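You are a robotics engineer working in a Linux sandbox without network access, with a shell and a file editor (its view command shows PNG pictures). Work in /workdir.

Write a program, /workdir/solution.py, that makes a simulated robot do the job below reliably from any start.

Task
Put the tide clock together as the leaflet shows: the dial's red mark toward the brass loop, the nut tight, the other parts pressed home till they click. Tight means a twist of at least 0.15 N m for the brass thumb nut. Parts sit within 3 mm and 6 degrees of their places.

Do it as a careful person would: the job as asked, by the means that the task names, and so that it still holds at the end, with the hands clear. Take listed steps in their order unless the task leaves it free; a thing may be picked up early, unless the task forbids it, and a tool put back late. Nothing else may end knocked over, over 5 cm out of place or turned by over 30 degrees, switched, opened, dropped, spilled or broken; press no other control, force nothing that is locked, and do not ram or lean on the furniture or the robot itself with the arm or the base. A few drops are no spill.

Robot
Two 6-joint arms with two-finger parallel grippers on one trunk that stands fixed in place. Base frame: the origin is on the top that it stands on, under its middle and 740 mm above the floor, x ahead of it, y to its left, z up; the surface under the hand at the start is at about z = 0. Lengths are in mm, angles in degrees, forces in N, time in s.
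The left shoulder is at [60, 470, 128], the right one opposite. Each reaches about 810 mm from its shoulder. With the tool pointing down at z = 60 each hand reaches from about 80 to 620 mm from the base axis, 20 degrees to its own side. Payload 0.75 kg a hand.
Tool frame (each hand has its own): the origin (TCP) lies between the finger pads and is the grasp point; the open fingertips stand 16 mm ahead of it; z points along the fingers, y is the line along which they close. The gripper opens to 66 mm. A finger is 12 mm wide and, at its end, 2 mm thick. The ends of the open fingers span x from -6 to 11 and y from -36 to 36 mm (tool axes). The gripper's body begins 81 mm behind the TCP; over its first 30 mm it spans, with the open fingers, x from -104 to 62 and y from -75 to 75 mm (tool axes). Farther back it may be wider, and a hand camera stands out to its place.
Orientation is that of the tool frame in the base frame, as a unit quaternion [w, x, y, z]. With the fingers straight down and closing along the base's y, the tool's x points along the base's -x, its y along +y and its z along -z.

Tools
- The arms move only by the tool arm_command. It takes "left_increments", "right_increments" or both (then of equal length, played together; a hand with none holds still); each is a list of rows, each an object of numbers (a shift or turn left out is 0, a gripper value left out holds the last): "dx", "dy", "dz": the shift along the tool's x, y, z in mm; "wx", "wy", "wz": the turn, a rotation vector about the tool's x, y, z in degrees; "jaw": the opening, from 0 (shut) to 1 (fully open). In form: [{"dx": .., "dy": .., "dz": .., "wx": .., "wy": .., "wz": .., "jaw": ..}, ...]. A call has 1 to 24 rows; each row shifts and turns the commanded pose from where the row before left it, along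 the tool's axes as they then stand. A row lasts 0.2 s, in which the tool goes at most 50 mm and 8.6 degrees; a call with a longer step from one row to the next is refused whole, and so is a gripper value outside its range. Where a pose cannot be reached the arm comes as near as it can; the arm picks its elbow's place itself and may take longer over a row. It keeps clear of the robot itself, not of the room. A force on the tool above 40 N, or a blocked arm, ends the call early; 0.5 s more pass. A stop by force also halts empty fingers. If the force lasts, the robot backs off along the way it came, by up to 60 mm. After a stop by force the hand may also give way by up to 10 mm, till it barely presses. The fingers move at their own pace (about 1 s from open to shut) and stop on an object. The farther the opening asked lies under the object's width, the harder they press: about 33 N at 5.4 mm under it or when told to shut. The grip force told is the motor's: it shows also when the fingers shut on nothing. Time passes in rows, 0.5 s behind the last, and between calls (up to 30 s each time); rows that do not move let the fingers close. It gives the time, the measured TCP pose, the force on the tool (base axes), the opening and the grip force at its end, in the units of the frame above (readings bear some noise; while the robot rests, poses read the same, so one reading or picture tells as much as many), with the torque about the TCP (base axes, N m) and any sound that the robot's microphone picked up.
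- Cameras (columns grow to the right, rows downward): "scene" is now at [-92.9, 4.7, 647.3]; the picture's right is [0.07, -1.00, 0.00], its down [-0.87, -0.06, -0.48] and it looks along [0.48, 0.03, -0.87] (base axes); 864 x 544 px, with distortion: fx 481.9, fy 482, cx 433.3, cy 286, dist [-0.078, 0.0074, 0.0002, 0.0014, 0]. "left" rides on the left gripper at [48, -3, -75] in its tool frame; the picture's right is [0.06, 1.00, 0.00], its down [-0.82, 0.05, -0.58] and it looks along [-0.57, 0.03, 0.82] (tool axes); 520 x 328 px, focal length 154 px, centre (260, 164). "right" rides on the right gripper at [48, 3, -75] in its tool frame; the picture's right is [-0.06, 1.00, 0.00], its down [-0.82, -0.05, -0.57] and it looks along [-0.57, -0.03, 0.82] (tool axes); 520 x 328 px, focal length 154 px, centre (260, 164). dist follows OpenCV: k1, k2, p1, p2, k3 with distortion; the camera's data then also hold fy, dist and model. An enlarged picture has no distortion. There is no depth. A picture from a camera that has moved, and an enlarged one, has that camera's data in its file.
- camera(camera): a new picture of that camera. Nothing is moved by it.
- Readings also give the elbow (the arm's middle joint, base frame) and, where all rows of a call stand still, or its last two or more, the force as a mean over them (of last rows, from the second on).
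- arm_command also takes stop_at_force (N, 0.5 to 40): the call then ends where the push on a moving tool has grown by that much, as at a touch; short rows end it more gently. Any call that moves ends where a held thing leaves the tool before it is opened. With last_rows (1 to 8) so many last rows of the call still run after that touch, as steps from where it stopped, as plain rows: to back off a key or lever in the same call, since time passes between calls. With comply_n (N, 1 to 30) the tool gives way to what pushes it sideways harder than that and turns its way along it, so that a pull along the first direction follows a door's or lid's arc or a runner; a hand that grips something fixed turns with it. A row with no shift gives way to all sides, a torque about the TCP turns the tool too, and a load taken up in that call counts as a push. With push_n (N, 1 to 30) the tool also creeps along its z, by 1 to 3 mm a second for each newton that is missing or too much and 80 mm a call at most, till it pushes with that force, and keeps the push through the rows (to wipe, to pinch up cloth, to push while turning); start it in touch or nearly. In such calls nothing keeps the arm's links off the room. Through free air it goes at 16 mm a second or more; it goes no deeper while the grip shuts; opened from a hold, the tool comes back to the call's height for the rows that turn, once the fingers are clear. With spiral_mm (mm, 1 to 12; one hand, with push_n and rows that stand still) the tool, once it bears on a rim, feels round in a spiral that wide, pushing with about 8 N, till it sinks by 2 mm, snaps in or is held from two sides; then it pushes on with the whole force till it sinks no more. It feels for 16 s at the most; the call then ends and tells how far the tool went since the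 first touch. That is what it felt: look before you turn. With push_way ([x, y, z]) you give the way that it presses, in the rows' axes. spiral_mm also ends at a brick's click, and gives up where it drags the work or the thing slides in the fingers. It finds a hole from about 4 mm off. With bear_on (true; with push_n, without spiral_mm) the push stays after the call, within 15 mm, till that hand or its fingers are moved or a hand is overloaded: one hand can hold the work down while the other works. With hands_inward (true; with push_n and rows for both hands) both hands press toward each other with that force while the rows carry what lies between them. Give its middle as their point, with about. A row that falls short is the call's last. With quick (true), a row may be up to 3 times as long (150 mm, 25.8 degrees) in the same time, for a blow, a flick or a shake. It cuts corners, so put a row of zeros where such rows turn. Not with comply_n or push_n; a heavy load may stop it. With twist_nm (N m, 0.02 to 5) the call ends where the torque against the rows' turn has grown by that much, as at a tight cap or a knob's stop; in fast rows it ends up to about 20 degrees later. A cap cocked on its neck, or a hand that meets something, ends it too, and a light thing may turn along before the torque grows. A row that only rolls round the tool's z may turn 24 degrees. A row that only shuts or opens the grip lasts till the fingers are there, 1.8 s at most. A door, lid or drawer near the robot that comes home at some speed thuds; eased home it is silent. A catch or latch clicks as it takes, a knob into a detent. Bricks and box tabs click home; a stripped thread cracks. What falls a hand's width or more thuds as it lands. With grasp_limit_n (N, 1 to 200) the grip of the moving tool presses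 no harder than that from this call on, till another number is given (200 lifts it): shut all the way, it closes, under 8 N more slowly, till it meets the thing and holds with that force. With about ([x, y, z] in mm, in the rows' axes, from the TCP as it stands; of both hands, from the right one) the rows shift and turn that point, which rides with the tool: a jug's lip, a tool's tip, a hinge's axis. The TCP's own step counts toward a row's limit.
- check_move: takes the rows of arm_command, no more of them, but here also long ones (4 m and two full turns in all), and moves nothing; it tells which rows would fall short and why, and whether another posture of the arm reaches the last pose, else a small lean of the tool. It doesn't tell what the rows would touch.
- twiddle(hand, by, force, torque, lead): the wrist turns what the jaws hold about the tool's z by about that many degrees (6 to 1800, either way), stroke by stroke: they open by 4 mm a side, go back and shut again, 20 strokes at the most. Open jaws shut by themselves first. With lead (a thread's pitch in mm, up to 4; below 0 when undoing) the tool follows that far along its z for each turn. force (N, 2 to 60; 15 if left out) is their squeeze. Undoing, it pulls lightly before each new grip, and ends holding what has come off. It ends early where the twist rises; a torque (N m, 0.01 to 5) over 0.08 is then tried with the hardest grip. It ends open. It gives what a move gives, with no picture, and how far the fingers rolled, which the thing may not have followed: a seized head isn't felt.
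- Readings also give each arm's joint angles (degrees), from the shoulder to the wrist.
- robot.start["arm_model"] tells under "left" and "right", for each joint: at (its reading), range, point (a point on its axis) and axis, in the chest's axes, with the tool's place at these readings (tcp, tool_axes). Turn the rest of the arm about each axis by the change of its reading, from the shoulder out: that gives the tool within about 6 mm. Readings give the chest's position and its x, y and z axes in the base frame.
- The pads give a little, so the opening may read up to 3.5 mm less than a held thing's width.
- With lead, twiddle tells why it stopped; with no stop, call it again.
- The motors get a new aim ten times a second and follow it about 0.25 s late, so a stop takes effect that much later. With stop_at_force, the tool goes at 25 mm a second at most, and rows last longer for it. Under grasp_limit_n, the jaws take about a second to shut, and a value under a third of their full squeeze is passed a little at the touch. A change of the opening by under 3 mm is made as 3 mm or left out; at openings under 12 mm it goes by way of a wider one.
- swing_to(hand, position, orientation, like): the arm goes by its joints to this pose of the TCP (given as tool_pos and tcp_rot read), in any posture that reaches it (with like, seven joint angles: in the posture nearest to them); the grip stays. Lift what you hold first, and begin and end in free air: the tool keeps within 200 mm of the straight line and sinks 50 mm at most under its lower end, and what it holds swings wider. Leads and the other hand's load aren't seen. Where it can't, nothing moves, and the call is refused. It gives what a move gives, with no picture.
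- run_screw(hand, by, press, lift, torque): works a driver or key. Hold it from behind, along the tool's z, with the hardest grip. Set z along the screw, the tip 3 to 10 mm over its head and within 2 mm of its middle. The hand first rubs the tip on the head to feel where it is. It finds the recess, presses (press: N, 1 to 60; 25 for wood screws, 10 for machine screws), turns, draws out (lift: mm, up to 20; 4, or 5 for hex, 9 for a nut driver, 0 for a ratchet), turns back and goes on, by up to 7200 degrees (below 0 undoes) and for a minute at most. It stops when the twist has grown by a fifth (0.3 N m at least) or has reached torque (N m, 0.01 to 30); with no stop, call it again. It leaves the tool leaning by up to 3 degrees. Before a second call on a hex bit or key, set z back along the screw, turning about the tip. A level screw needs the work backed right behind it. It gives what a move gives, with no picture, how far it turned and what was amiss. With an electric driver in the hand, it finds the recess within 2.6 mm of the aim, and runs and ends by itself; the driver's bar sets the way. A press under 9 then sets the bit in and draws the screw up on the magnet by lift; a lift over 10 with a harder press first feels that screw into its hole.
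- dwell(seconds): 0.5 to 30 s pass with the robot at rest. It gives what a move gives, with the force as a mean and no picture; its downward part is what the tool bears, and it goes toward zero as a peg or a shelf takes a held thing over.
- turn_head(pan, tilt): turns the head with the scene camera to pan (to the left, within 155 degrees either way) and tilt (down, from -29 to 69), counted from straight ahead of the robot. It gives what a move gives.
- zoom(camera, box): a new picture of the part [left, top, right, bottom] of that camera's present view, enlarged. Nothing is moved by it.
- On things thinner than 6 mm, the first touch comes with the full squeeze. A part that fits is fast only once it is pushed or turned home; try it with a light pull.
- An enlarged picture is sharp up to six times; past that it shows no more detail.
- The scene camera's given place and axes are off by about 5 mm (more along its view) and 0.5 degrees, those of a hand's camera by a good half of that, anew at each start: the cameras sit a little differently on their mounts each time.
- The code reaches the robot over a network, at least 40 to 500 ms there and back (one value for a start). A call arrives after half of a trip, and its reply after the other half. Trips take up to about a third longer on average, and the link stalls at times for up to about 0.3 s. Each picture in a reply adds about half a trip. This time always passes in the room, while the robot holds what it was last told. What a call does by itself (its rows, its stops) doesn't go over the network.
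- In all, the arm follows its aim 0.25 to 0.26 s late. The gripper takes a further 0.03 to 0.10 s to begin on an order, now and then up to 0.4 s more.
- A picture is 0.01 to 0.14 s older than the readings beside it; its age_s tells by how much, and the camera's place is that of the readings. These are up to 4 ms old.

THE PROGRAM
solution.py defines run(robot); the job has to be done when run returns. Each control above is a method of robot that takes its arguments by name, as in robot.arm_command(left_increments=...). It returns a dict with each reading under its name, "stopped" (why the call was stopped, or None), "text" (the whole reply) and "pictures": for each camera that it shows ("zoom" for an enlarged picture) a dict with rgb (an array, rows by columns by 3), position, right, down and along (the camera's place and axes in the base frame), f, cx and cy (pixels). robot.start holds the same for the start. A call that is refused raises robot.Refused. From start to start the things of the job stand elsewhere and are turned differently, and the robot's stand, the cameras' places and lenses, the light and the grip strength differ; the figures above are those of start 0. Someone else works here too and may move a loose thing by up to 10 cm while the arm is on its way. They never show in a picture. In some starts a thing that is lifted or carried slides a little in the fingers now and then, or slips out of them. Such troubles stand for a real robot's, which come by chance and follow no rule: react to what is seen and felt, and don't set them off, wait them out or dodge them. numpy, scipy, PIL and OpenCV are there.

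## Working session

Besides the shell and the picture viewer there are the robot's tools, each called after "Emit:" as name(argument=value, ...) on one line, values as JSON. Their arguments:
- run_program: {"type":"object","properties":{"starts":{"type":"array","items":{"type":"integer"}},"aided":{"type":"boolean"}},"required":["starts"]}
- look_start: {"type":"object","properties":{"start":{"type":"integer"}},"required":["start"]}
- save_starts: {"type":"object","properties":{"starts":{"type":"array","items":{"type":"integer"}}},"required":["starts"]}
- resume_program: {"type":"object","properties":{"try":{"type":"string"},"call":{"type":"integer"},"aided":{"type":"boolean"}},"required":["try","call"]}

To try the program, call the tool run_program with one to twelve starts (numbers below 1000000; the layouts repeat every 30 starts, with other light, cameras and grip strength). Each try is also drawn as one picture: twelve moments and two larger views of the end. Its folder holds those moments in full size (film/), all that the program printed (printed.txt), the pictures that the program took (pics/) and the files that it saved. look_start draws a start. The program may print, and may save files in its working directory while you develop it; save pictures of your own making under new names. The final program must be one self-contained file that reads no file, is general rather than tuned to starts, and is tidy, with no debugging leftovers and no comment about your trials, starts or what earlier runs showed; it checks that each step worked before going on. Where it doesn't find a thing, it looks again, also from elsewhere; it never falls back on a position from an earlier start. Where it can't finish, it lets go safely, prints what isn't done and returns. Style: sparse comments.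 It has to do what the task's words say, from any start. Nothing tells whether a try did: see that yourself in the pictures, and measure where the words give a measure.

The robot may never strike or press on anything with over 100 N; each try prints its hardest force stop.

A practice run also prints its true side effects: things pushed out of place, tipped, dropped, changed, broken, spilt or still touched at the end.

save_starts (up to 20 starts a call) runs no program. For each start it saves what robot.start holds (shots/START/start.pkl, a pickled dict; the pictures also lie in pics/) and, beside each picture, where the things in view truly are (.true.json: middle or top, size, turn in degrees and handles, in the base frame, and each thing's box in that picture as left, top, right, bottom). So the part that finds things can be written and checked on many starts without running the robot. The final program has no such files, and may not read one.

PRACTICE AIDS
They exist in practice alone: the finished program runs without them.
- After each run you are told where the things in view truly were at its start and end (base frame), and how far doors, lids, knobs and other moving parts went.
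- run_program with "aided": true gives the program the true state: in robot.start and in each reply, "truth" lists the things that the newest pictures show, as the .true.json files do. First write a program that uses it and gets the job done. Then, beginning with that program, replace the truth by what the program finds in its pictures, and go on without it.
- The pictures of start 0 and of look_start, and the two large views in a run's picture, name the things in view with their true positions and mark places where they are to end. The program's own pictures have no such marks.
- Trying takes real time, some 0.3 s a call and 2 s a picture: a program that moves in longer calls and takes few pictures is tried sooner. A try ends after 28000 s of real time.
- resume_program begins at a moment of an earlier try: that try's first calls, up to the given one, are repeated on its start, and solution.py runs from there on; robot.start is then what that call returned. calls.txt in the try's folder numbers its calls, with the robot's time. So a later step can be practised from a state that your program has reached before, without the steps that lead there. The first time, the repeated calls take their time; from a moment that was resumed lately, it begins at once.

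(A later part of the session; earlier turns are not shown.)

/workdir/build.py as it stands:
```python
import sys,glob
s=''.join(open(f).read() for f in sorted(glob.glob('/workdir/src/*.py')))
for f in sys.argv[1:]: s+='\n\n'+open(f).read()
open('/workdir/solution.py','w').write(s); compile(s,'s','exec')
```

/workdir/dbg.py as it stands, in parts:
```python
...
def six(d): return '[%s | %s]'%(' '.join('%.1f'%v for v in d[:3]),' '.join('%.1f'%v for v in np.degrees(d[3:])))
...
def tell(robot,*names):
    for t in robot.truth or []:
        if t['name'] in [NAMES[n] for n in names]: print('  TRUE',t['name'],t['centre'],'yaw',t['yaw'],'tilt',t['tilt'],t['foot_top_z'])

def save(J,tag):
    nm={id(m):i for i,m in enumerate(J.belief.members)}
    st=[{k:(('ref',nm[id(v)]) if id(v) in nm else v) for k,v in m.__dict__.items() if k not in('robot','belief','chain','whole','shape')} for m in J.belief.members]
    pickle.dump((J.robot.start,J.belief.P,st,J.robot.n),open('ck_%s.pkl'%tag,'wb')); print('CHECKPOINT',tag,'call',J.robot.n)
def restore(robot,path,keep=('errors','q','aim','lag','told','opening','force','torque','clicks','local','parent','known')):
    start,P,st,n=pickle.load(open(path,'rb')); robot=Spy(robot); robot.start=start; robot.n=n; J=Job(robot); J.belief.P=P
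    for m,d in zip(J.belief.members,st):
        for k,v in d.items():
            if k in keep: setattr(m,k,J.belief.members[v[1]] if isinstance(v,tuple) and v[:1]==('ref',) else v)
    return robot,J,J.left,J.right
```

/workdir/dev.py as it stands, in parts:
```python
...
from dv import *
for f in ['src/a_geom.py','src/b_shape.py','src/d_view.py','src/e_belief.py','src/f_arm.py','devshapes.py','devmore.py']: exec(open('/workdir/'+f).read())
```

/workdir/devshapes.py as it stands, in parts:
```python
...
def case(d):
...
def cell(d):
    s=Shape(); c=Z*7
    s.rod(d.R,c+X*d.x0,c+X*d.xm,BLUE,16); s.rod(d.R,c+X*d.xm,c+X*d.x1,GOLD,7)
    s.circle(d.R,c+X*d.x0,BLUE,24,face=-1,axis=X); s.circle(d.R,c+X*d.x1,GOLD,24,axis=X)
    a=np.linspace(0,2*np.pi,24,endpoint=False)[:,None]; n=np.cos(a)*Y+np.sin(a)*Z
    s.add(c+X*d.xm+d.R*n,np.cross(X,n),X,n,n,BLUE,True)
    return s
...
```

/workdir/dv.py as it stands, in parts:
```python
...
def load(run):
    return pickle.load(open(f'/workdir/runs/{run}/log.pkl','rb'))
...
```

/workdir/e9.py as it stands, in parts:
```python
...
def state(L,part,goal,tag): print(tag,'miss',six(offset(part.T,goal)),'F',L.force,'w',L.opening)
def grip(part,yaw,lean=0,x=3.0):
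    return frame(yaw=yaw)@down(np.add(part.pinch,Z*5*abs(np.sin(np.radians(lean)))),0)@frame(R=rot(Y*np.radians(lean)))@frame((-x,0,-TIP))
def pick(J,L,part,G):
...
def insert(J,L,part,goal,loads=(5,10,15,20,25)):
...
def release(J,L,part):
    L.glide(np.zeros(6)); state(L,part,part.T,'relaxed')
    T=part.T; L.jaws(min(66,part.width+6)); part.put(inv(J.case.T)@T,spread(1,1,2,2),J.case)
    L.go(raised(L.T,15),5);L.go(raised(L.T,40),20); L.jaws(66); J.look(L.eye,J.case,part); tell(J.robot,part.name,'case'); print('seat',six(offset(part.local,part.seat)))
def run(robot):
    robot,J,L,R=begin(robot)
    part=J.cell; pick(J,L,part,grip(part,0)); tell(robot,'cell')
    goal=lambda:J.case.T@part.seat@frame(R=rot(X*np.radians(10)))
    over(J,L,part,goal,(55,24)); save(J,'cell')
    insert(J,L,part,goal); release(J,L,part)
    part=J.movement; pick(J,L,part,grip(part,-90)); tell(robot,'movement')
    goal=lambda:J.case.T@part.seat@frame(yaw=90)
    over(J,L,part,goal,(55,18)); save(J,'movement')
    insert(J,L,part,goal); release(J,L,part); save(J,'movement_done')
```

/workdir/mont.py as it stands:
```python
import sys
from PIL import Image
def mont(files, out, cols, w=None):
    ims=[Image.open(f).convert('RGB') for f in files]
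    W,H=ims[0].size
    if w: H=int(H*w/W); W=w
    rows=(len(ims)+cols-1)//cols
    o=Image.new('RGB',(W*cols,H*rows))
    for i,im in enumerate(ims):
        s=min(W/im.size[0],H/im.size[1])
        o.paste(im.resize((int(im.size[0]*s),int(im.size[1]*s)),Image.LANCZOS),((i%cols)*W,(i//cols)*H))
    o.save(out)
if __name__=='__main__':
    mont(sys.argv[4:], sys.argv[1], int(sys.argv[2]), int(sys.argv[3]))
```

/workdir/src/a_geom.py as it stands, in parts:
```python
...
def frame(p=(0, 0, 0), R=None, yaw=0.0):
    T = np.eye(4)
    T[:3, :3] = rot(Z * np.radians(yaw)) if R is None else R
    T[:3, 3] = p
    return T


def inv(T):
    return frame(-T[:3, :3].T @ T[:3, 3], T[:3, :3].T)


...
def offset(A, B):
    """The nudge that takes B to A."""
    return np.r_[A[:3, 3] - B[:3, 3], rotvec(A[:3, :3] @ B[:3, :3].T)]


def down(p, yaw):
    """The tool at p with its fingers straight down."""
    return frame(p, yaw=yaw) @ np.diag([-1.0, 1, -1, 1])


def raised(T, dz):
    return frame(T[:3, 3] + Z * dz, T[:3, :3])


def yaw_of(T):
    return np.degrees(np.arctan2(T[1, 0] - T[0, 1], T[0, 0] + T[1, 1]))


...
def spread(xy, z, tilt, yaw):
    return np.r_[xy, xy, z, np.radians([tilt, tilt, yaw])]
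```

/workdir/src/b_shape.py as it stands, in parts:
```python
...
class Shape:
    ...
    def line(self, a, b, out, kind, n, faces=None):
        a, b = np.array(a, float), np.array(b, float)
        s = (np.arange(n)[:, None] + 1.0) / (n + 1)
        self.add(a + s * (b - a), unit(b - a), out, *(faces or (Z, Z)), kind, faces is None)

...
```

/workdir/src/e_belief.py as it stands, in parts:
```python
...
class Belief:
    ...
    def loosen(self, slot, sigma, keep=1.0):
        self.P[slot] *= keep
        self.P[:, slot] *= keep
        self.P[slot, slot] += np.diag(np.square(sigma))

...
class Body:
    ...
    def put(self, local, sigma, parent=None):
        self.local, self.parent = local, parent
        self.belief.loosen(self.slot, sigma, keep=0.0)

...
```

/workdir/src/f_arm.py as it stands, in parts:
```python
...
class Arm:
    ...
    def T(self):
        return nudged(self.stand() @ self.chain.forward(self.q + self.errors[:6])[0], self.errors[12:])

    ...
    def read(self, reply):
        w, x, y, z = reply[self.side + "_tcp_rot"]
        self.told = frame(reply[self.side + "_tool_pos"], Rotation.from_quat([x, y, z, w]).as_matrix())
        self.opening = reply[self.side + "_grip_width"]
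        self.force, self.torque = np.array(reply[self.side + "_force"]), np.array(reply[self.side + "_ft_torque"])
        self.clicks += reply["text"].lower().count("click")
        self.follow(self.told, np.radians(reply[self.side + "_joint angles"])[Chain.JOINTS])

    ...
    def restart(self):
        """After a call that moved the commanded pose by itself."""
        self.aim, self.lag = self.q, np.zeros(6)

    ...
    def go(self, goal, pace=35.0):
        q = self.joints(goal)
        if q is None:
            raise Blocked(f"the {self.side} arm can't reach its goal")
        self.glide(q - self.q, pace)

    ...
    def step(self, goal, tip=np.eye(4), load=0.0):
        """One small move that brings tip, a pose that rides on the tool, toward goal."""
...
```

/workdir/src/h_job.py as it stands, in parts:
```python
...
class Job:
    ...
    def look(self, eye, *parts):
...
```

Emit:
run_program(starts=[0], aided=true)

```text
start 0: the program ran to its end; ended at 151 s after 113 calls; force stops 0; side effects: none; picture: runs/016_start0/film.png
truly, at the start (base frame, mm): tide clock case middle [371.0, 64.0, 21.0], turned -87.0 degrees; tide dial middle [378.0, 294.0, 6.0], turned -119.0 degrees; clock cell middle [201.0, 32.0, 7.0], turned 15.0 degrees; clock movement middle [200.0, 293.0, 23.0], turned 37.0 degrees; brass thumb nut middle [216.0, 166.0, 4.0], turned -1.0 degrees; red clock hand middle [118.0, -179.0, 6.0], turned -65.0 degrees; blue clock rim middle [376.0, -156.0, 9.0], turned -80.0 degrees; cell cradle middle [205.0, -65.0, 7.0], turned -90.0 degrees; green hopper middle [405.0, -325.0, 25.0], turned -90.0 degrees; white sleeve middle [310.0, -340.0, 11.0], turned -90.0 degrees; leaflet middle [589.0, 70.0, 133.0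], turned -90.0 degrees; grounds tray middle [210.0, -359.0, 19.0], turned -180.0 degrees; cone burr middle [320.0, -420.0, 13.0], turned -90.0 degrees; ring burr middle [410.0, -420.0, 10.0], turned -90.0 degrees
truly, at the end (base frame, mm): tide clock case middle [372.0, 63.0, 21.0], turned -87.0 degrees; tide dial middle [378.0, 294.0, 6.0], turned -119.0 degrees; clock cell middle [407.0, 65.0, 20.0], turned -86.0 degrees; clock movement middle [357.0, 62.0, 35.0], turned 3.0 degrees; brass thumb nut middle [216.0, 166.0, 4.0], turned -1.0 degrees; red clock hand middle [118.0, -179.0, 6.0], turned -65.0 degrees; blue clock rim middle [376.0, -156.0, 9.0], turned -80.0 degrees; cell cradle middle [205.0, -65.0, 7.0], turned -90.0 degrees; leaflet middle [589.0, 70.0, 133.0], turned -90.0 degrees; grounds tray middle [210.0, -359.0, 19.0], turned -180.0 degrees; white sleeve middle [310.0, -340.0, 11.0], turned -90.0 degrees; cone burr middle [320.0, -420.0, 13.0], turned -90.0 degrees; green hopper middle [405.0, -325.0, 25.0], turned -90.0 degrees; ring burr middle [410.0, -420.0, 10.0], turned -90.0 degrees; table mill box middle [370.0, -540.0, 95.0], turned -90.0 degrees
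2 1.4 | 0.0 0.0 -0.3] 
  look 19 left movement sup 0.87 n 106 chi 1 [-0.2 0.0 -0.3 | -0.0 -0.0 -0.0] 
at grip True [-0.5 -0.2 -0.1 | 0.5 0.2 -0.2] [ 0.5 -0.1  1.1]
grip 52.8 32.3 [-1.2 0.1 -0.4 | 0.8 0.4 -0.3]
  look 20 left movement sup 0.92 n 91 chi 0 [0.1 -0.0 -0.5 | 0.4 0.4 0.3] 
in hand [-1.1 0.1 0.1 | 0.2 -0.3 -0.6]
  TRUE clock movement [198.0, 297.0, 49.0] yaw 37.0 tilt 1 [25.0, 73.0]
  look 21 left case sup 0.95 n 205 chi 9 [0.8 -0.9 -0.2 | -0.1 -0.1 -0.2] 
  look 22 left movement sup 0.58 n 90 chi 1 [-0.1 0.2 -0.1 | 0.2 0.0 -0.2] 
  look 23 left case sup 0.87 n 155 chi 1 [0.1 -0.2 -0.1 | 0.0 0.0 -0.0] 
  look 24 left movement sup 0.64 n 90 chi 1 [-0.1 -0.0 -0.2 | 0.3 0.2 -0.2] 
CHECKPOINT movement call 88
True 5
hover miss [-0.2 -0.4 9.6 | 0.2 0.3 -0.1] F [-2.2  3.9 -0.1] w 52.8
down miss [1.4 -1.3 7.7 | -0.1 0.1 -0.1] F [ 0.5 -0.8  0.5] w 52.8
down miss [0.9 -1.2 5.5 | 0.1 0.5 -0.0] F [0.5 0.  2.5] w 52.8
down miss [0.5 -0.2 3.6 | 0.3 0.4 -0.1] F [ 0.9 -1.5  0.8] w 52.8
down miss [-0.0 0.3 1.0 | 0.6 0.6 -0.2] F [-0.9  0.2  1. ] w 52.8
down miss [0.1 0.2 0.9 | 0.4 0.6 0.0] F [-1.9  3.5  2.9] w 52.8
down miss [0.2 0.2 0.8 | 0.5 0.6 -0.1] F [-2.7  3.8  7.4] w 52.8
down miss [0.5 -0.2 0.8 | 0.4 0.5 -0.1] F [-2.2  1.9  7.1] w 52.8
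  look 25 left movement sup 0.68 n 82 chi 0 [-0.0 0.0 0.0 | 0.1 0.0 -0.1] 
  TRUE tide clock case [372.0, 63.0, 21.0] yaw -87.0 tilt 0 [0.0, 41.0]
  TRUE clock movement [357.0, 62.0, 36.0] yaw 3.0 tilt 1 [12.0, 59.0]
load 5 miss [0.7 -0.4 0.6 | 0.7 0.6 -0.2] F [-1.7  0.6 12.5] w 52.8
load 10 miss [0.8 -0.4 0.4 | 0.8 0.7 -0.2] F [-3.2  3.4 17. ] w 52.8
  >> 104 arm_command heard: snap
load 15 miss [0.3 -0.1 -0.5 | 1.1 0.9 -0.2] F [-2.1  4.2 19.7] w 52.8
load 20 miss [0.2 -0.1 -0.6 | 1.2 0.8 -0.3] F [-1.5 -0.1 26.8] w 52.8
load 25 miss [0.2 -0.1 -0.6 | 1.2 0.8 -0.3] F [-2.2  1.7 30.6] w 52.8
  look 26 left movement sup 0.68 n 82 chi 1 [-0.0 0.0 0.0 | -0.0 -0.0 -0.0] 
  TRUE tide clock case [372.0, 63.0, 21.0] yaw -87.0 tilt 0 [0.0, 41.0]
  TRUE clock movement [357.0, 62.0, 35.0] yaw 3.0 tilt 0 [11.0, 58.0]
relaxed miss [0.0 0.0 0.0 | 0.0 0.0 0.0] F [-0.1 -1.5  1.7] w 52.8
  look 27 left case sup 0.89 n 255 chi 1 [0.1 -0.1 0.1 | -0.0 0.0 -0.1] 
  look 28 left movement sup 0.70 n 98 chi 1 [-0.5 0.3 0.3 | 1.2 0.7 0.0] 
  TRUE tide clock case [372.0, 63.0, 21.0] yaw -87.0 tilt 0 [0.0, 41.0]
  TRUE clock movement [357.0, 62.0, 35.0] yaw 3.0 tilt 0 [11.0, 58.0]
seat [-0.3 -0.3 -0.2 | 1.0 2.9 89.7]
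CHECKPOINT movement_done call 113
```

```bash
cd /workdir; cut -c1-200 runs/016_start0/printed.txt | head -60; python3 mont.py v/m.png 4 480 runs/016_start0/L0{09,11,13,14,15,17,22,24,25,26,27,28}.jpg
```

```text
fingers True [ 45.42  -3.36 -72.8 ]
fingers True [ 49.89   4.54 -76.41]
  look 1 scene case sup 0.96 n 398 chi 4 [4.7 -8.4 -6.3 | -0.6 -0.4 0.1] 
  look 2 scene dial sup 1.00 n 226 chi 0 [1.0 0.3 -0.1 | -0.0 -0.0 0.1] 
  look 3 scene rim sup 0.98 n 180 chi 0 [-0.4 -0.4 0.1 | -0.0 -0.0 -0.0] 
  look 4 left case sup 0.95 n 370 chi 2 [5.6 3.7 -0.2 | 1.5 -1.8 0.8] 
  look 5 left case sup 0.94 n 359 chi 1 [-0.4 -0.5 0.1 | -0.1 0.2 0.0] 
  look 6 left case sup 0.93 n 314 chi 0 [-0.0 0.3 0.1 | 0.1 -0.0 -0.0] 
[-0.42 -0.04  0.06  2.2  -0.36 -1.62]
  look 7 left cell sup 0.98 n 81 chi 1 [-0.4 -0.3 0.6 | -0.1 0.0 -0.2] 
  look 8 left cell sup 0.98 n 81 chi 2 [0.1 0.0 -0.3 | -0.0 0.1 0.0] 
at grip True [-0.2 0.4 -0.9 | 0.5 -0.1 0.0] [ 0.1 -0.5 -1.2]
grip 12.6 33.5 [0.5 -2.4 1.6 | -0.5 -0.2 -0.1]
  look 9 left cell sup 0.97 n 64 chi 0 [-0.2 -0.0 0.2 | -0.3 0.9 0.1] 
in hand [0.1 0.0 1.5 | -0.5 1.1 -0.2]
  TRUE clock cell [201.0, 30.0, 33.0] yaw 15.0 tilt 16 [24.0, 42.0]
  look 10 left case sup 0.92 n 221 chi 1 [-0.2 -0.5 -0.1 | -0.1 -0.1 0.1] 
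  look 11 left cell sup 0.91 n 65 chi 1 [0.1 0.0 0.0 | 0.3 0.0 -0.0] 
  look 12 left case sup 0.93 n 164 chi 1 [0.2 -0.1 -0.1 | -0.0 0.0 -0.0] 
  look 13 left cell sup 0.77 n 64 chi 3 [-0.1 -0.0 -0.1 | 0.2 0.1 -0.5] 
CHECKPOINT cell call 36
True 6
hover miss [-0.4 0.3 18.0 | 0.2 0.2 -0.0] F [-1.8  2.2 -1.2] w 12.6
down miss [-0.1 -0.2 15.6 | 0.2 0.2 -0.0] F [-3.2  4.6  0.3] w 12.6
down miss [0.6 -1.3 15.1 | -0.0 0.1 -0.2] F [-1.7  2.8 -0.1] w 12.6
down miss [-0.1 -0.6 12.3 | 0.2 0.4 -0.0] F [-1.9  3.8 -0.2] w 12.6
down miss [0.6 -0.5 10.4 | 0.4 0.3 -0.1] F [-0.6  1.2  0.1] w 12.6
down miss [-0.0 -0.0 7.9 | 0.8 0.7 -0.0] F [-3.3  4.3 -0.4] w 12.6
down miss [0.7 -0.9 7.5 | 0.7 0.5 -0.1] F [-1.9  3.5 -0.1] w 12.6
down miss [0.5 -1.0 6.8 | 0.6 0.7 -0.1] F [-3.   4.9  0.5] w 12.6
down miss [0.6 -0.9 6.4 | 0.6 0.7 -0.0] F [-1.5  2.1  2.7] w 12.6
down miss [0.7 -1.0 6.0 | 0.9 0.8 -0.0] F [-3.4  2.9  2.1] w 12.6
down miss [0.7 -1.0 6.0 | 0.9 0.8 -0.0] F [-2.5  2.1  4.2] w 12.6
down miss [0.7 -1.1 5.9 | 1.0 0.9 0.0] F [-2.9  3.   3.2] w 12.6
down miss [0.7 -1.1 5.6 | 1.1 0.9 -0.0] F [-2.4  3.2  5.3] w 12.6
down miss [0.7 -1.0 5.5 | 1.3 0.9 0.1] F [-0.7  0.9  4.7] w 12.6
  look 14 left cell sup 0.68 n 65 chi 3 [-0.0 0.0 -0.1 | -0.4 0.1 -0.1] 
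  TRUE tide clock case [371.0, 63.0, 21.0] yaw -87.0 tilt 0 [0.0, 41.0]
  TRUE clock cell [407.0, 65.0, 25.0] yaw -86.0 tilt 24 [15.0, 34.0]
load 5 miss [0.9 -1.2 4.6 | 0.9 1.1 -0.0] F [-3.2  4.3  6.9] w 12.6
  >> 58 arm_command heard: snap
load 10 miss [0.5 -1.0 0.5 | 1.0 1.3 -0.1] F [-2.4  2.9  9.5] w 12.6
load 15 miss [0.8 -1.0 -0.1 | 1.1 1.6 -0.1] F [-0.4  1.5 18.5] w 12.6
load 20 miss [1.2 -1.2 -3.1 | 1.0 1.6 -0.1] F [ 0.2  0.4 22.5] w 12.6
load 25 miss [1.3 -1.2 -3.3 | 1.0 1.8 -0.1] F [-3.   4.6 26.5] w 12.6
  look 15 left cell sup 0.36 n 55 chi 4 [-0.1 0.0 0.0 | 0.1 -0.0 -0.0] BAD
  TRUE tide clock case [372.0, 63.0, 21.0] yaw -87.0 tilt 0 [0.0, 41.0]
  TRUE clock cell [407.0, 65.0, 20.0] yaw -86.0 tilt 19 [11.0, 28.0]
relaxed miss [0.0 0.0 0.0 | 0.0 0.0 0.0] F [-1.5  2.5  1.9] w 12.6
  look 16 left case sup 0.86 n 296 chi 10 [0.7 -0.7 0.2 | -0.1 -0.1 -0.2] 
  look 17 left cell sup 0.99 n 74 chi 8 [-1.0 0.5 2.1 | -1.2 -0.1 0.2] 
  TRUE tide clock case [372.0, 63.0, 21.0] yaw -87.0 tilt 0 [0.0, 41.0]
  TRUE clock cell [407.0, 65.0, 20.0] yaw -86.0 tilt 19 [11.0, 29.0]
seat [0.7 0.2 -1.1 | 8.3 0.0 0.1]
  look 18 left movement sup 0.92 n 106 chi 2 [0.7 0.2 1.4 | 0.0 0.0 -0.3] 
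  look 19 left movement sup 0.87 n 106 chi 1 [-0.2 0.0 -0.3 | -0.0 -0.0 -0.0] 
at grip True [-0.5 -0.2 -0.1 | 0.5 0.2 -0.2] [ 0.5 -0.1  1.1]
grip 52.8 32.3 [-1.2 0.1 -0.4 | 0.8 0.4 -0.3]
  look 20 left movement sup 0.92 n 91 chi 0 [0.1 -0.0 -0.5 | 0.4 0.4 0.3] 
in hand [-1.1 0.1 0.1 | 0.2 -0.3 -0.6]
```

View /workdir/v/m.png

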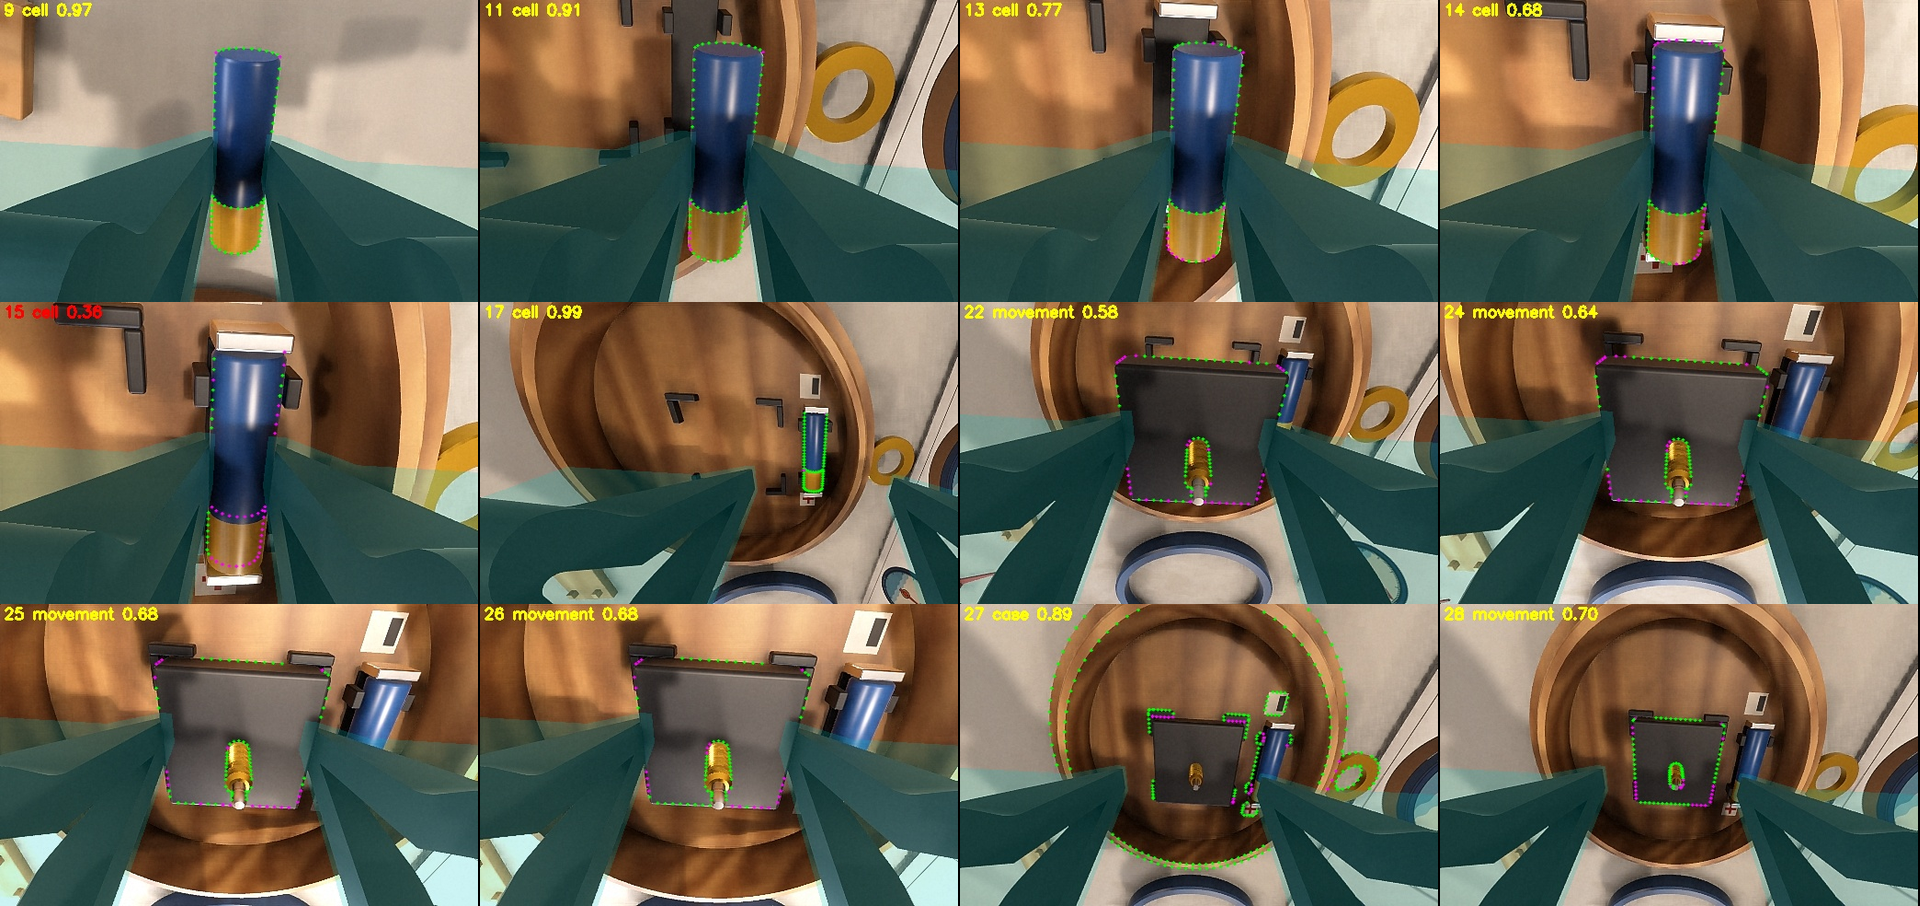

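```bash
cd /workdir
python3 - <<'E'
s=open('src/f_arm.py').read()
s=s.replace('''self.clicks += reply["text"].lower().count("click")''','''self.clicks += any(line.startswith("heard") and ("snap" in line or "click" in line) for line in reply["text"].split("\\n"))''')
open('src/f_arm.py','w').write(s)
s=open('e9.py').read()
open('h9.py','w').write(s[:s.index('def run(robot)')])
E
cat > e10.py <<'E'
def run(robot):
    print({k:v for k,v in robot.start.items() if k in('text',)})
    robot,J,L,R=restore(robot,'/workdir/runs/016_start0/ck_movement_done.pkl')
    m=J.movement; m.put(m.seat@frame(yaw=90),spread(.4,.2,.1,.5),J.case)
    J.cell.put(J.cell.seat,spread(.4,.2,.1,.5),J.case)
    c=J.case.T[:3,3]
    for yaw in (40,-50):
        L.go(down(c+(0,0,95),yaw)); J.look(L.eye,J.case); J.look(L.eye,m); print(six(offset(m.local,m.seat)))
    part=J.dial; pick(J,L,part,grip(part,40)); tell(robot,'dial')
    goal=lambda:frame(m.T[:3,3]+Z*17,J.case.T[:3,:3])
    L.go(raised(goal(),55)@inv(part.local),20); J.look(J.scene,J.case); J.belief.loosen(part.slot,spread(.3,.3,.4,.4)); J.look(L.eye,part); J.look(J.scene,part)
    L.go(raised(goal(),36)@inv(part.local),20); J.look(L.eye,part); save(J,'dial')
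    insert(J,L,part,goal); release(J,L,part); save(J,'dial_done')
    part=J.nut; pick(J,L,part,grip(part,0,x=0.5)); tell(robot,'nut')
    goal=lambda:frame(m.T[:3,3]+Z*29,yaw=yaw_of(part.T))
    for h in (50,24):
        L.go(raised(goal(),h)@inv(part.local),20); J.look(L.eye,J.dial); J.look(L.eye,part)
    save(J,'nut')
    insert(J,L,part,goal,()); save(J,'nut_on')
E
python3 build.py dbg.py h9.py e10.py
```

```text
(no output)
```

Emit:
resume_program(try="016_start0", call=113, aided=true)

```text
start 0: the program ran to its end; ended at 265 s after 90 calls; force stops 0; side effects: tide nut is still touched; picture: runs/017_start0/film.png
truly, at the start (base frame, mm): tide clock case middle [371.0, 64.0, 21.0], turned -87.0 degrees; tide dial middle [378.0, 294.0, 6.0], turned -119.0 degrees; clock cell middle [201.0, 32.0, 7.0], turned 15.0 degrees; clock movement middle [200.0, 293.0, 23.0], turned 37.0 degrees; brass thumb nut middle [216.0, 166.0, 4.0], turned -1.0 degrees; red clock hand middle [118.0, -179.0, 6.0], turned -65.0 degrees; blue clock rim middle [376.0, -156.0, 9.0], turned -80.0 degrees; cell cradle middle [205.0, -65.0, 7.0], turned -90.0 degrees; green hopper middle [405.0, -325.0, 25.0], turned -90.0 degrees; white sleeve middle [310.0, -340.0, 11.0], turned -90.0 degrees; leaflet middle [589.0, 70.0, 133.0], turned -90.0 degrees; grounds tray middle [210.0, -359.0, 19.0], turned -180.0 degrees; cone burr middle [320.0, -420.0, 13.0], turned -90.0 degrees; ring burr middle [410.0, -420.0, 10.0], turned -90.0 degrees
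truly, at the end (base frame, mm): tide clock case middle [372.0, 63.0, 21.0], turned -87.0 degrees; tide dial middle [356.0, 62.0, 35.0], turned -86.0 degrees; clock cell middle [407.0, 65.0, 20.0], turned -86.0 degrees; clock movement middle [357.0, 62.0, 35.0], turned 3.0 degrees; brass thumb nut middle [357.0, 62.0, 52.0], turned -15.0 degrees; red clock hand middle [118.0, -179.0, 6.0], turned -65.0 degrees; blue clock rim middle [376.0, -156.0, 9.0], turned -80.0 degrees; cell cradle middle [205.0, -65.0, 7.0], turned -90.0 degrees; leaflet middle [589.0, 70.0, 133.0], turned -90.0 degrees; grounds tray middle [210.0, -359.0, 19.0], turned -180.0 degrees; white sleeve middle [310.0, -340.0, 11.0], turned -90.0 degrees; cone burr middle [320.0, -420.0, 13.0], turned -90.0 degrees; green hopper middle [405.0, -325.0, 25.0], turned -90.0 degrees; ring burr middle [410.0, -420.0, 10.0], turned -90.0 degrees; table mill box middle [370.0, -540.0, 95.0], turned -90.0 degrees
-0.8 0.6 | 0.5 0.2 -0.2] F [-1.5  2.5 17.5] w 22.2
load 20 miss [-0.2 -0.8 0.6 | 0.5 0.2 -0.2] F [-0.7  1.  22.3] w 22.2
load 25 miss [-0.1 -0.8 0.3 | 0.5 0.2 -0.3] F [ 1.1 -1.6 25.3] w 22.2
  look 13 left dial sup 0.89 n 87 chi 7 [0.0 -0.1 0.2 | -0.1 -0.0 -0.0] 
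  TRUE tide clock case [372.0, 63.0, 21.0] yaw -87.0 tilt 0 [0.0, 41.0]
  TRUE tide dial [356.0, 62.0, 35.0] yaw -86.0 tilt 0 [29.0, 41.0]
relaxed miss [0.0 0.0 0.0 | 0.0 0.0 0.0] F [ 1.5 -2.5  0.4] w 22.2
  look 14 left case sup 0.99 n 138 chi 2 [0.3 -0.1 -0.3 | -0.0 -0.0 -0.0] 
  look 15 left dial sup 0.88 n 195 chi 1 [-0.2 0.1 0.3 | -0.3 -0.1 1.3] 
  TRUE tide clock case [372.0, 63.0, 21.0] yaw -87.0 tilt 0 [0.0, 41.0]
  TRUE tide dial [356.0, 62.0, 35.0] yaw -86.0 tilt 0 [29.0, 41.0]
seat [0.3 -0.4 0.4 | -0.1 0.2 1.0]
CHECKPOINT dial_done call 173
  look 16 left nut sup 0.83 n 104 chi 13 [0.5 0.2 -0.9 | -0.0 0.1 0.0] 
  look 17 left nut sup 0.79 n 104 chi 15 [-0.0 -0.5 1.0 | 0.1 -0.0 -0.0] 
at grip True [-0.6 0.2 -0.7 | 0.8 0.2 0.0] [0.2 0.1 0.7]
grip 26.7 33.0 [-0.8 0.4 -1.0 | 0.8 0.4 0.0]
  look 18 left nut sup 0.95 n 86 chi 0 [0.0 0.1 -0.2 | 0.8 -0.4 -0.0] 
in hand [-0.9 0.1 -0.8 | -0.0 -0.8 0.0]
  TRUE brass thumb nut [215.0, 169.0, 30.0] yaw -1.0 tilt 0 [26.0, 34.0]
  look 19 left dial sup 0.93 n 140 chi 1 [0.1 0.1 -0.2 | -0.1 -0.1 -0.0] 
  look 20 left nut sup 0.78 n 87 chi 3 [-0.1 0.0 -0.0 | 0.1 0.3 -0.0] 
  look 21 left dial sup 0.94 n 142 chi 5 [0.2 -0.4 0.3 | -0.1 -0.1 0.0] 
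  look 22 left nut sup 0.83 n 87 chi 2 [-0.1 0.0 0.1 | 0.0 0.1 -0.0] 
CHECKPOINT nut call 193
True 2
hover miss [0.1 -0.4 19.7 | -0.1 0.1 0.0] F [-0.2 -1.5  0.6] w 26.1
down miss [-0.2 0.5 15.7 | 0.5 0.3 -0.0] F [-1.7  1.7  0.3] w 26.1
down miss [0.6 -0.1 14.6 | 0.4 0.2 0.0] F [ 0.6 -0.2  0.6] w 26.1
down miss [-1.0 0.3 11.3 | 0.7 0.7 0.0] F [-1.2  1.6  1.4] w 26.1
down miss [-0.8 -0.1 8.9 | 0.7 0.8 0.0] F [-2.3  1.3  3.9] w 26.1
down miss [-0.7 -0.2 8.9 | 0.7 0.8 -0.0] F [-2.9  2.6  6.1] w 26.1
down miss [-0.7 -0.2 8.9 | 0.7 0.8 -0.0] F [-2.6  3.3  5. ] w 26.1
  look 23 left nut sup 0.84 n 86 chi 2 [-0.0 -0.0 -0.0 | -0.1 0.1 0.0] 
  TRUE tide clock case [372.0, 63.0, 21.0] yaw -87.0 tilt 0 [0.0, 41.0]
  TRUE brass thumb nut [357.0, 62.0, 52.0] yaw -15.0 tilt 0 [48.0, 57.0]
  look 24 left nut sup 0.86 n 87 chi 2 [-0.0 0.0 -0.1 | -0.0 0.1 0.0] 
  TRUE tide clock case [372.0, 63.0, 21.0] yaw -87.0 tilt 0 [0.0, 41.0]
  TRUE brass thumb nut [357.0, 62.0, 52.0] yaw -15.0 tilt 0 [48.0, 57.0]
CHECKPOINT nut_on call 203
```

```bash
cd /workdir; cut -c1-200 runs/017_start0/printed.txt | head -50; python3 mont.py v/m.png 4 480 runs/017_start0/L0{04,07,08,10,11,12,15,16,17,18,21,24}.jpg
```

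```text
{'text': '1.41 times; it has an f, cx and cy of its own'}
  look 1 left case sup 0.91 n 256 chi 4 [0.6 -0.4 -0.1 | 0.1 -0.1 -0.1] 
  look 2 left movement sup 0.68 n 99 chi 5 [0.4 0.0 -0.3 | -0.1 -0.1 0.0] 
[-0.0 0.4 -0.1 | 0.0 -0.1 90.0]
  look 3 left case sup 0.97 n 221 chi 4 [0.6 -0.3 -0.2 | -0.0 -0.1 -0.1] 
  look 4 left movement sup 0.77 n 105 chi 8 [-0.1 -0.4 -0.2 | -0.1 0.0 -0.0] 
[0.2 0.3 -0.2 | -0.0 -0.1 90.1]
  look 5 left dial sup 1.00 n 208 chi 1 [-0.6 0.0 0.1 | -0.0 0.0 0.1] 
  look 6 left dial sup 0.99 n 142 chi 1 [-0.2 -0.1 -0.3 | -0.0 0.0 -0.0] 
at grip True [-0.2 -0.3 0.3 | -0.0 0.1 -0.0] [0.3 0.4 1. ]
grip 22.2 32.6 [0.3 -0.1 0.3 | 0.2 -0.0 -0.1]
  look 7 left dial sup 0.97 n 106 chi 0 [-0.0 0.3 -0.2 | 0.0 -0.1 0.0] 
in hand [0.3 0.1 0.4 | -0.0 -0.2 -0.1]
  TRUE tide dial [375.0, 296.0, 30.0] yaw -119.0 tilt 0 [24.0, 37.0]
  look 8 scene case sup 0.94 n 133 chi 21 [0.6 -0.4 -0.0 | 0.1 0.1 0.1] 
  look 9 left dial sup 0.96 n 105 chi 1 [-0.1 0.0 0.0 | 0.0 -0.0 0.0] 
  look 10 scene dial sup 0.87 n 134 chi 1 [0.1 0.1 0.0 | -0.0 0.1 0.0] 
  look 11 left dial sup 0.97 n 104 chi 0 [-0.0 -0.0 -0.0 | 0.0 -0.0 0.0] 
CHECKPOINT dial call 139
True 5
hover miss [0.3 0.1 31.8 | -0.2 0.0 0.0] F [ 0.8  0.4 -1.8] w 22.2
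down miss [2.0 -0.4 31.6 | -0.2 -0.3 0.0] F [-0.8 -0.1  0.8] w 22.2
down miss [0.1 1.3 29.9 | 0.2 0.2 0.0] F [-1.8  3.  -1.2] w 22.2
down miss [0.2 -1.6 28.0 | -0.0 -0.2 0.0] F [-1.2  2.   0.3] w 22.2
down miss [1.1 -0.4 27.7 | 0.1 -0.1 0.0] F [-0.5 -0.9  0.1] w 22.2
down miss [0.3 -0.0 25.1 | 0.3 0.3 0.0] F [ 0.6 -0.8  0.4] w 22.2
down miss [0.3 -0.1 23.3 | 0.5 0.2 0.0] F [0.2 0.4 0. ] w 22.2
down miss [0.5 -0.4 20.6 | 0.3 0.3 0.1] F [0.1 0.5 0.1] w 22.2
down miss [-0.6 0.2 17.9 | 0.6 0.5 0.1] F [ 1.  -0.9  1.3] w 22.2
down miss [-0.3 0.7 13.1 | 1.0 0.8 -0.1] F [-0.4  1.5 -0.3] w 22.2
down miss [-0.3 0.6 9.9 | 1.1 0.8 0.0] F [-1.3  1.4  0.1] w 22.2
down miss [0.4 -0.3 7.8 | 0.9 0.7 -0.1] F [-0.8  1.7  1.5] w 22.2
down miss [-0.8 0.4 5.5 | 1.2 1.0 -0.1] F [0.  0.9 0.2] w 22.2
down miss [0.7 0.6 1.3 | 0.8 0.2 0.0] F [ 3.4 -3.9 -1.1] w 22.2
down miss [-0.6 -0.4 0.8 | 0.5 0.5 0.2] F [-2.3  4.7  1.6] w 22.2
down miss [-0.4 -0.6 0.7 | 0.6 0.2 -0.1] F [ 0.4 -1.6  6.1] w 22.2
down miss [-0.3 -0.8 0.7 | 0.5 0.2 -0.2] F [-2.8  0.6  5. ] w 22.2
  look 12 left dial sup 0.90 n 90 chi 8 [0.0 -0.1 -0.1 | -0.1 -0.1 -0.0] 
  TRUE tide clock case [372.0, 63.0, 21.0] yaw -87.0 tilt 0 [0.0, 41.0]
  TRUE tide dial [356.0, 62.0, 35.0] yaw -86.0 tilt 0 [29.0, 41.0]
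load 5 miss [-0.2 -0.7 0.7 | 0.5 0.2 -0.2] F [0.  0.8 7.7] w 22.2
load 10 miss [-0.2 -0.7 0.6 | 0.5 0.2 -0.2] F [ 0.5 -1.2 13.6] w 22.2
load 15 miss [-0.2 -0.8 0.6 | 0.5 0.2 -0.2] F [-1.5  2.5 17.5] w 22.2
load 20 miss [-0.2 -0.8 0.6 | 0.5 0.2 -0.2] F [-0.7  1.  22.3] w 22.2
load 25 miss [-0.1 -0.8 0.3 | 0.5 0.2 -0.3] F [ 1.1 -1.6 25.3] w 22.2
  look 13 left dial sup 0.89 n 87 chi 7 [0.0 -0.1 0.2 | -0.1 -0.0 -0.0] 
  TRUE tide clock case [372.0, 63.0, 21.0] yaw -87.0 tilt 0 [0.0, 41.0]
  TRUE tide dial [356.0, 62.0, 35.0] yaw -86.0 tilt 0 [29.0, 41.0]
relaxed miss [0.0 0.0 0.0 | 0.0 0.0 0.0] F [ 1.5 -2.5  0.4] w 22.2
  look 14 left case sup 0.99 n 138 chi 2 [0.3 -0.1 -0.3 | -0.0 -0.0 -0.0] 
```

View /workdir/v/m.png

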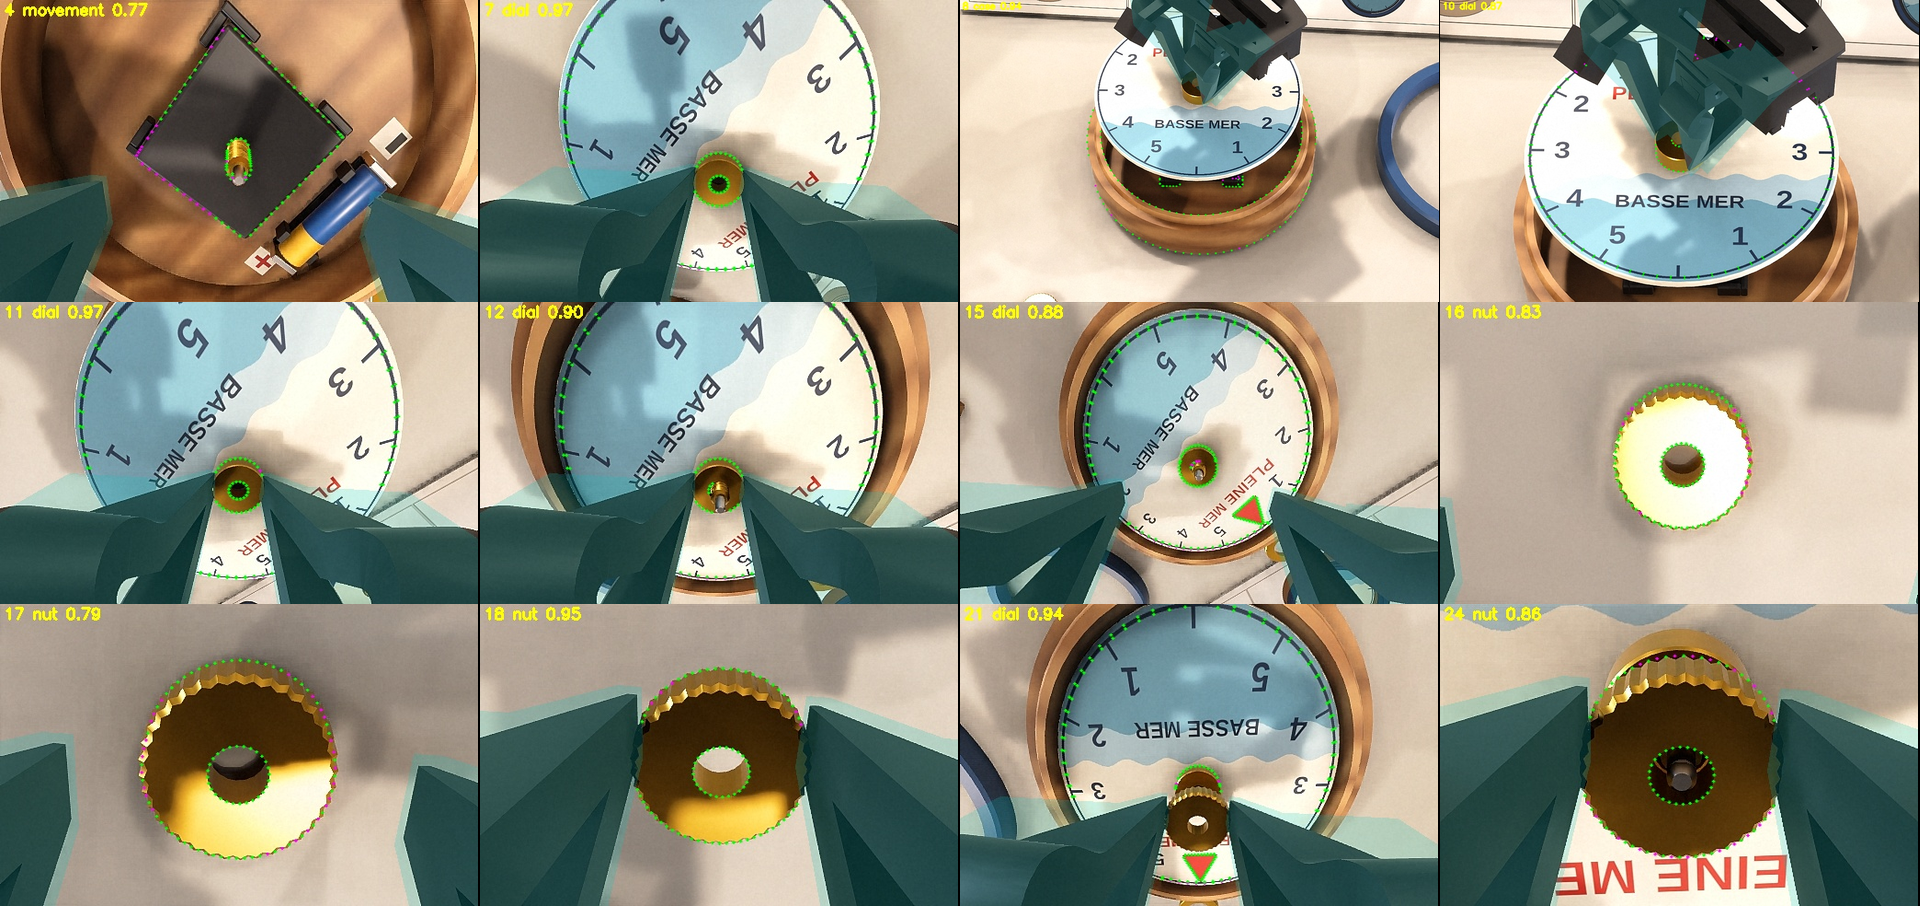

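```bash
cd /workdir; cat > e10.py <<'E'
def run(robot):
    robot,J,L,R=restore(robot,'/workdir/runs/017_start0/ck_nut_on.pkl')
    m=J.movement; part=J.nut
    goal=lambda:frame(m.T[:3,3]+Z*29,yaw=yaw_of(part.T))
    print(np.degrees(L.q))
    for i in range(5):
        r=robot.twiddle(hand='left',by=360,torque=0.2,lead=2); L.read(r); L.restart()
        if i==0: print(r['text'])
        state(L,part,goal(),'twiddled'); print(np.degrees(L.q),L.torque)
        J.look(L.eye,J.dial); tell(robot,'nut','dial','case')
E
python3 build.py dbg.py h9.py e10.py
```

```text
(no output)
```

Emit:
resume_program(try="017_start0", call=203, aided=true)

```text
start 0: the program ran to its end; ended at 533 s after 10 calls; force stops 0; side effects: none; picture: runs/018_start0/film.png
truly, at the start (base frame, mm): tide clock case middle [371.0, 64.0, 21.0], turned -87.0 degrees; tide dial middle [378.0, 294.0, 6.0], turned -119.0 degrees; clock cell middle [201.0, 32.0, 7.0], turned 15.0 degrees; clock movement middle [200.0, 293.0, 23.0], turned 37.0 degrees; brass thumb nut middle [216.0, 166.0, 4.0], turned -1.0 degrees; red clock hand middle [118.0, -179.0, 6.0], turned -65.0 degrees; blue clock rim middle [376.0, -156.0, 9.0], turned -80.0 degrees; cell cradle middle [205.0, -65.0, 7.0], turned -90.0 degrees; green hopper middle [405.0, -325.0, 25.0], turned -90.0 degrees; white sleeve middle [310.0, -340.0, 11.0], turned -90.0 degrees; leaflet middle [589.0, 70.0, 133.0], turned -90.0 degrees; grounds tray middle [210.0, -359.0, 19.0], turned -180.0 degrees; cone burr middle [320.0, -420.0, 13.0], turned -90.0 degrees; ring burr middle [410.0, -420.0, 10.0], turned -90.0 degrees
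truly, at the end (base frame, mm): tide clock case middle [379.0, 56.0, 21.0], turned -134.0 degrees; tide dial middle [367.0, 66.0, 35.0], turned 18.0 degrees; clock cell middle [404.0, 32.0, 20.0], turned -133.0 degrees; clock movement middle [368.0, 67.0, 35.0], turned -43.0 degrees; brass thumb nut middle [368.0, 67.0, 47.0], turned -112.0 degrees; red clock hand middle [118.0, -179.0, 6.0], turned -65.0 degrees; blue clock rim middle [376.0, -156.0, 9.0], turned -80.0 degrees; cell cradle middle [205.0, -65.0, 7.0], turned -90.0 degrees; leaflet middle [589.0, 70.0, 133.0], turned -90.0 degrees; grounds tray middle [210.0, -359.0, 19.0], turned -180.0 degrees; white sleeve middle [310.0, -340.0, 11.0], turned -90.0 degrees; cone burr middle [320.0, -420.0, 13.0], turned -90.0 degrees; green hopper middle [405.0, -325.0, 25.0], turned -90.0 degrees; ring burr middle [410.0, -420.0, 10.0], turned -90.0 degrees; table mill box middle [370.0, -540.0, 95.0], turned -90.0 degrees
 0.0], [0.0, 1.0, 0.0], [0.0, 0.0, 1.0]]
head pan, tilt: [4.1, 61.0]
fingers rolled: 360.0
strokes: 3
twiddled miss [-0.5 -2.0 8.1 | 0.9 1.3 -0.0] F [ 3.  -4.4 -0.5] w 63.6
[  54.76   35.4    68.86   -1.87   77.49 -133.8 ] [ 0.   -0.02  0.03]
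  look 1 left dial sup 0.86 n 136 chi 19 [1.1 -1.4 0.3 | -0.2 -0.1 0.2] 
  TRUE tide clock case [373.0, 62.0, 21.0] yaw -87.0 tilt 0 [0.0, 41.0]
  TRUE tide dial [357.0, 61.0, 35.0] yaw -86.0 tilt 0 [29.0, 41.0]
  TRUE brass thumb nut [358.0, 61.0, 51.0] yaw 5.0 tilt 0 [47.0, 55.0]
  >> 206 twiddle fingers rolled: 360.0 / strokes: 3
twiddled miss [-3.8 2.2 -1.5 | 1.2 1.2 -0.0] F [ 1.9 -3.6  0. ] w 65.7
[  54.92   35.15   71.19   -2.21   75.45 -133.48] [0.02 0.04 0.03]
  look 2 left dial sup 0.72 n 129 chi 60 [-1.0 1.1 -0.1 | 0.2 0.1 -0.0] BAD
  TRUE tide clock case [371.0, 63.0, 21.0] yaw -89.0 tilt 0 [0.0, 41.0]
  TRUE tide dial [356.0, 63.0, 35.0] yaw -87.0 tilt 0 [29.0, 41.0]
  TRUE brass thumb nut [356.0, 63.0, 50.0] yaw 6.0 tilt 0 [46.0, 54.0]
  >> 208 twiddle fingers rolled: 271.0 / strokes: 4
twiddled miss [6.5 7.1 -7.7 | 2.1 0.4 -0.0] F [0.7 0.1 1.1] w 65.4
[  54.13   36.07   70.82   -3.31   75.14 -160.44] [ 0.05 -0.02  0.01]
  look 3 left dial sup 0.13 n 151 chi 1 [-0.0 -0.2 0.2 | -0.0 0.0 0.0] BAD
  TRUE tide clock case [383.0, 60.0, 21.0] yaw -121.0 tilt 0 [0.0, 41.0]
  TRUE tide dial [370.0, 67.0, 35.0] yaw 54.0 tilt 0 [29.0, 41.0]
  TRUE brass thumb nut [370.0, 68.0, 49.0] yaw 66.0 tilt 0 [45.0, 53.0]
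  >> 210 twiddle fingers rolled: 202.0 / strokes: 4 / stopped: it turns too hard, or the strokes slip, at about 0.19 N m
twiddled miss [8.2 5.7 -8.4 | 1.5 0.6 -0.0] F [0.2 0.5 0. ] w 38.7
[  53.87   36.29   70.57   -2.92   75.01 -103.34] [-0.02 -0.07 -0.03]
  look 4 left dial sup 0.12 n 139 chi 0 [0.1 -0.1 -0.0 | 0.0 -0.0 0.0] BAD
  TRUE tide clock case [377.0, 58.0, 21.0] yaw -130.0 tilt 0 [0.0, 41.0]
  TRUE tide dial [365.0, 67.0, 35.0] yaw 50.0 tilt 0 [29.0, 41.0]
  TRUE brass thumb nut [365.0, 68.0, 48.0] yaw -124.0 tilt 0 [44.0, 52.0]
  >> 212 twiddle fingers rolled: 360.0 / strokes: 4
twiddled miss [9.7 4.9 -4.7 | 1.7 0.4 0.0] F [0.  0.  0.3] w 66.0
[  53.89   36.42   69.61   -3.15   75.88 -101.91] [-0.05 -0.05  0.03]
  look 5 left dial sup 0.07 n 150 chi 1 [0.3 -0.1 -0.1 | -0.0 -0.0 0.0] BAD
  TRUE tide clock case [379.0, 56.0, 21.0] yaw -134.0 tilt 0 [0.0, 41.0]
  TRUE tide dial [367.0, 66.0, 35.0] yaw 18.0 tilt 0 [29.0, 41.0]
  TRUE brass thumb nut [368.0, 67.0, 47.0] yaw -112.0 tilt 0 [43.0, 51.0]
```

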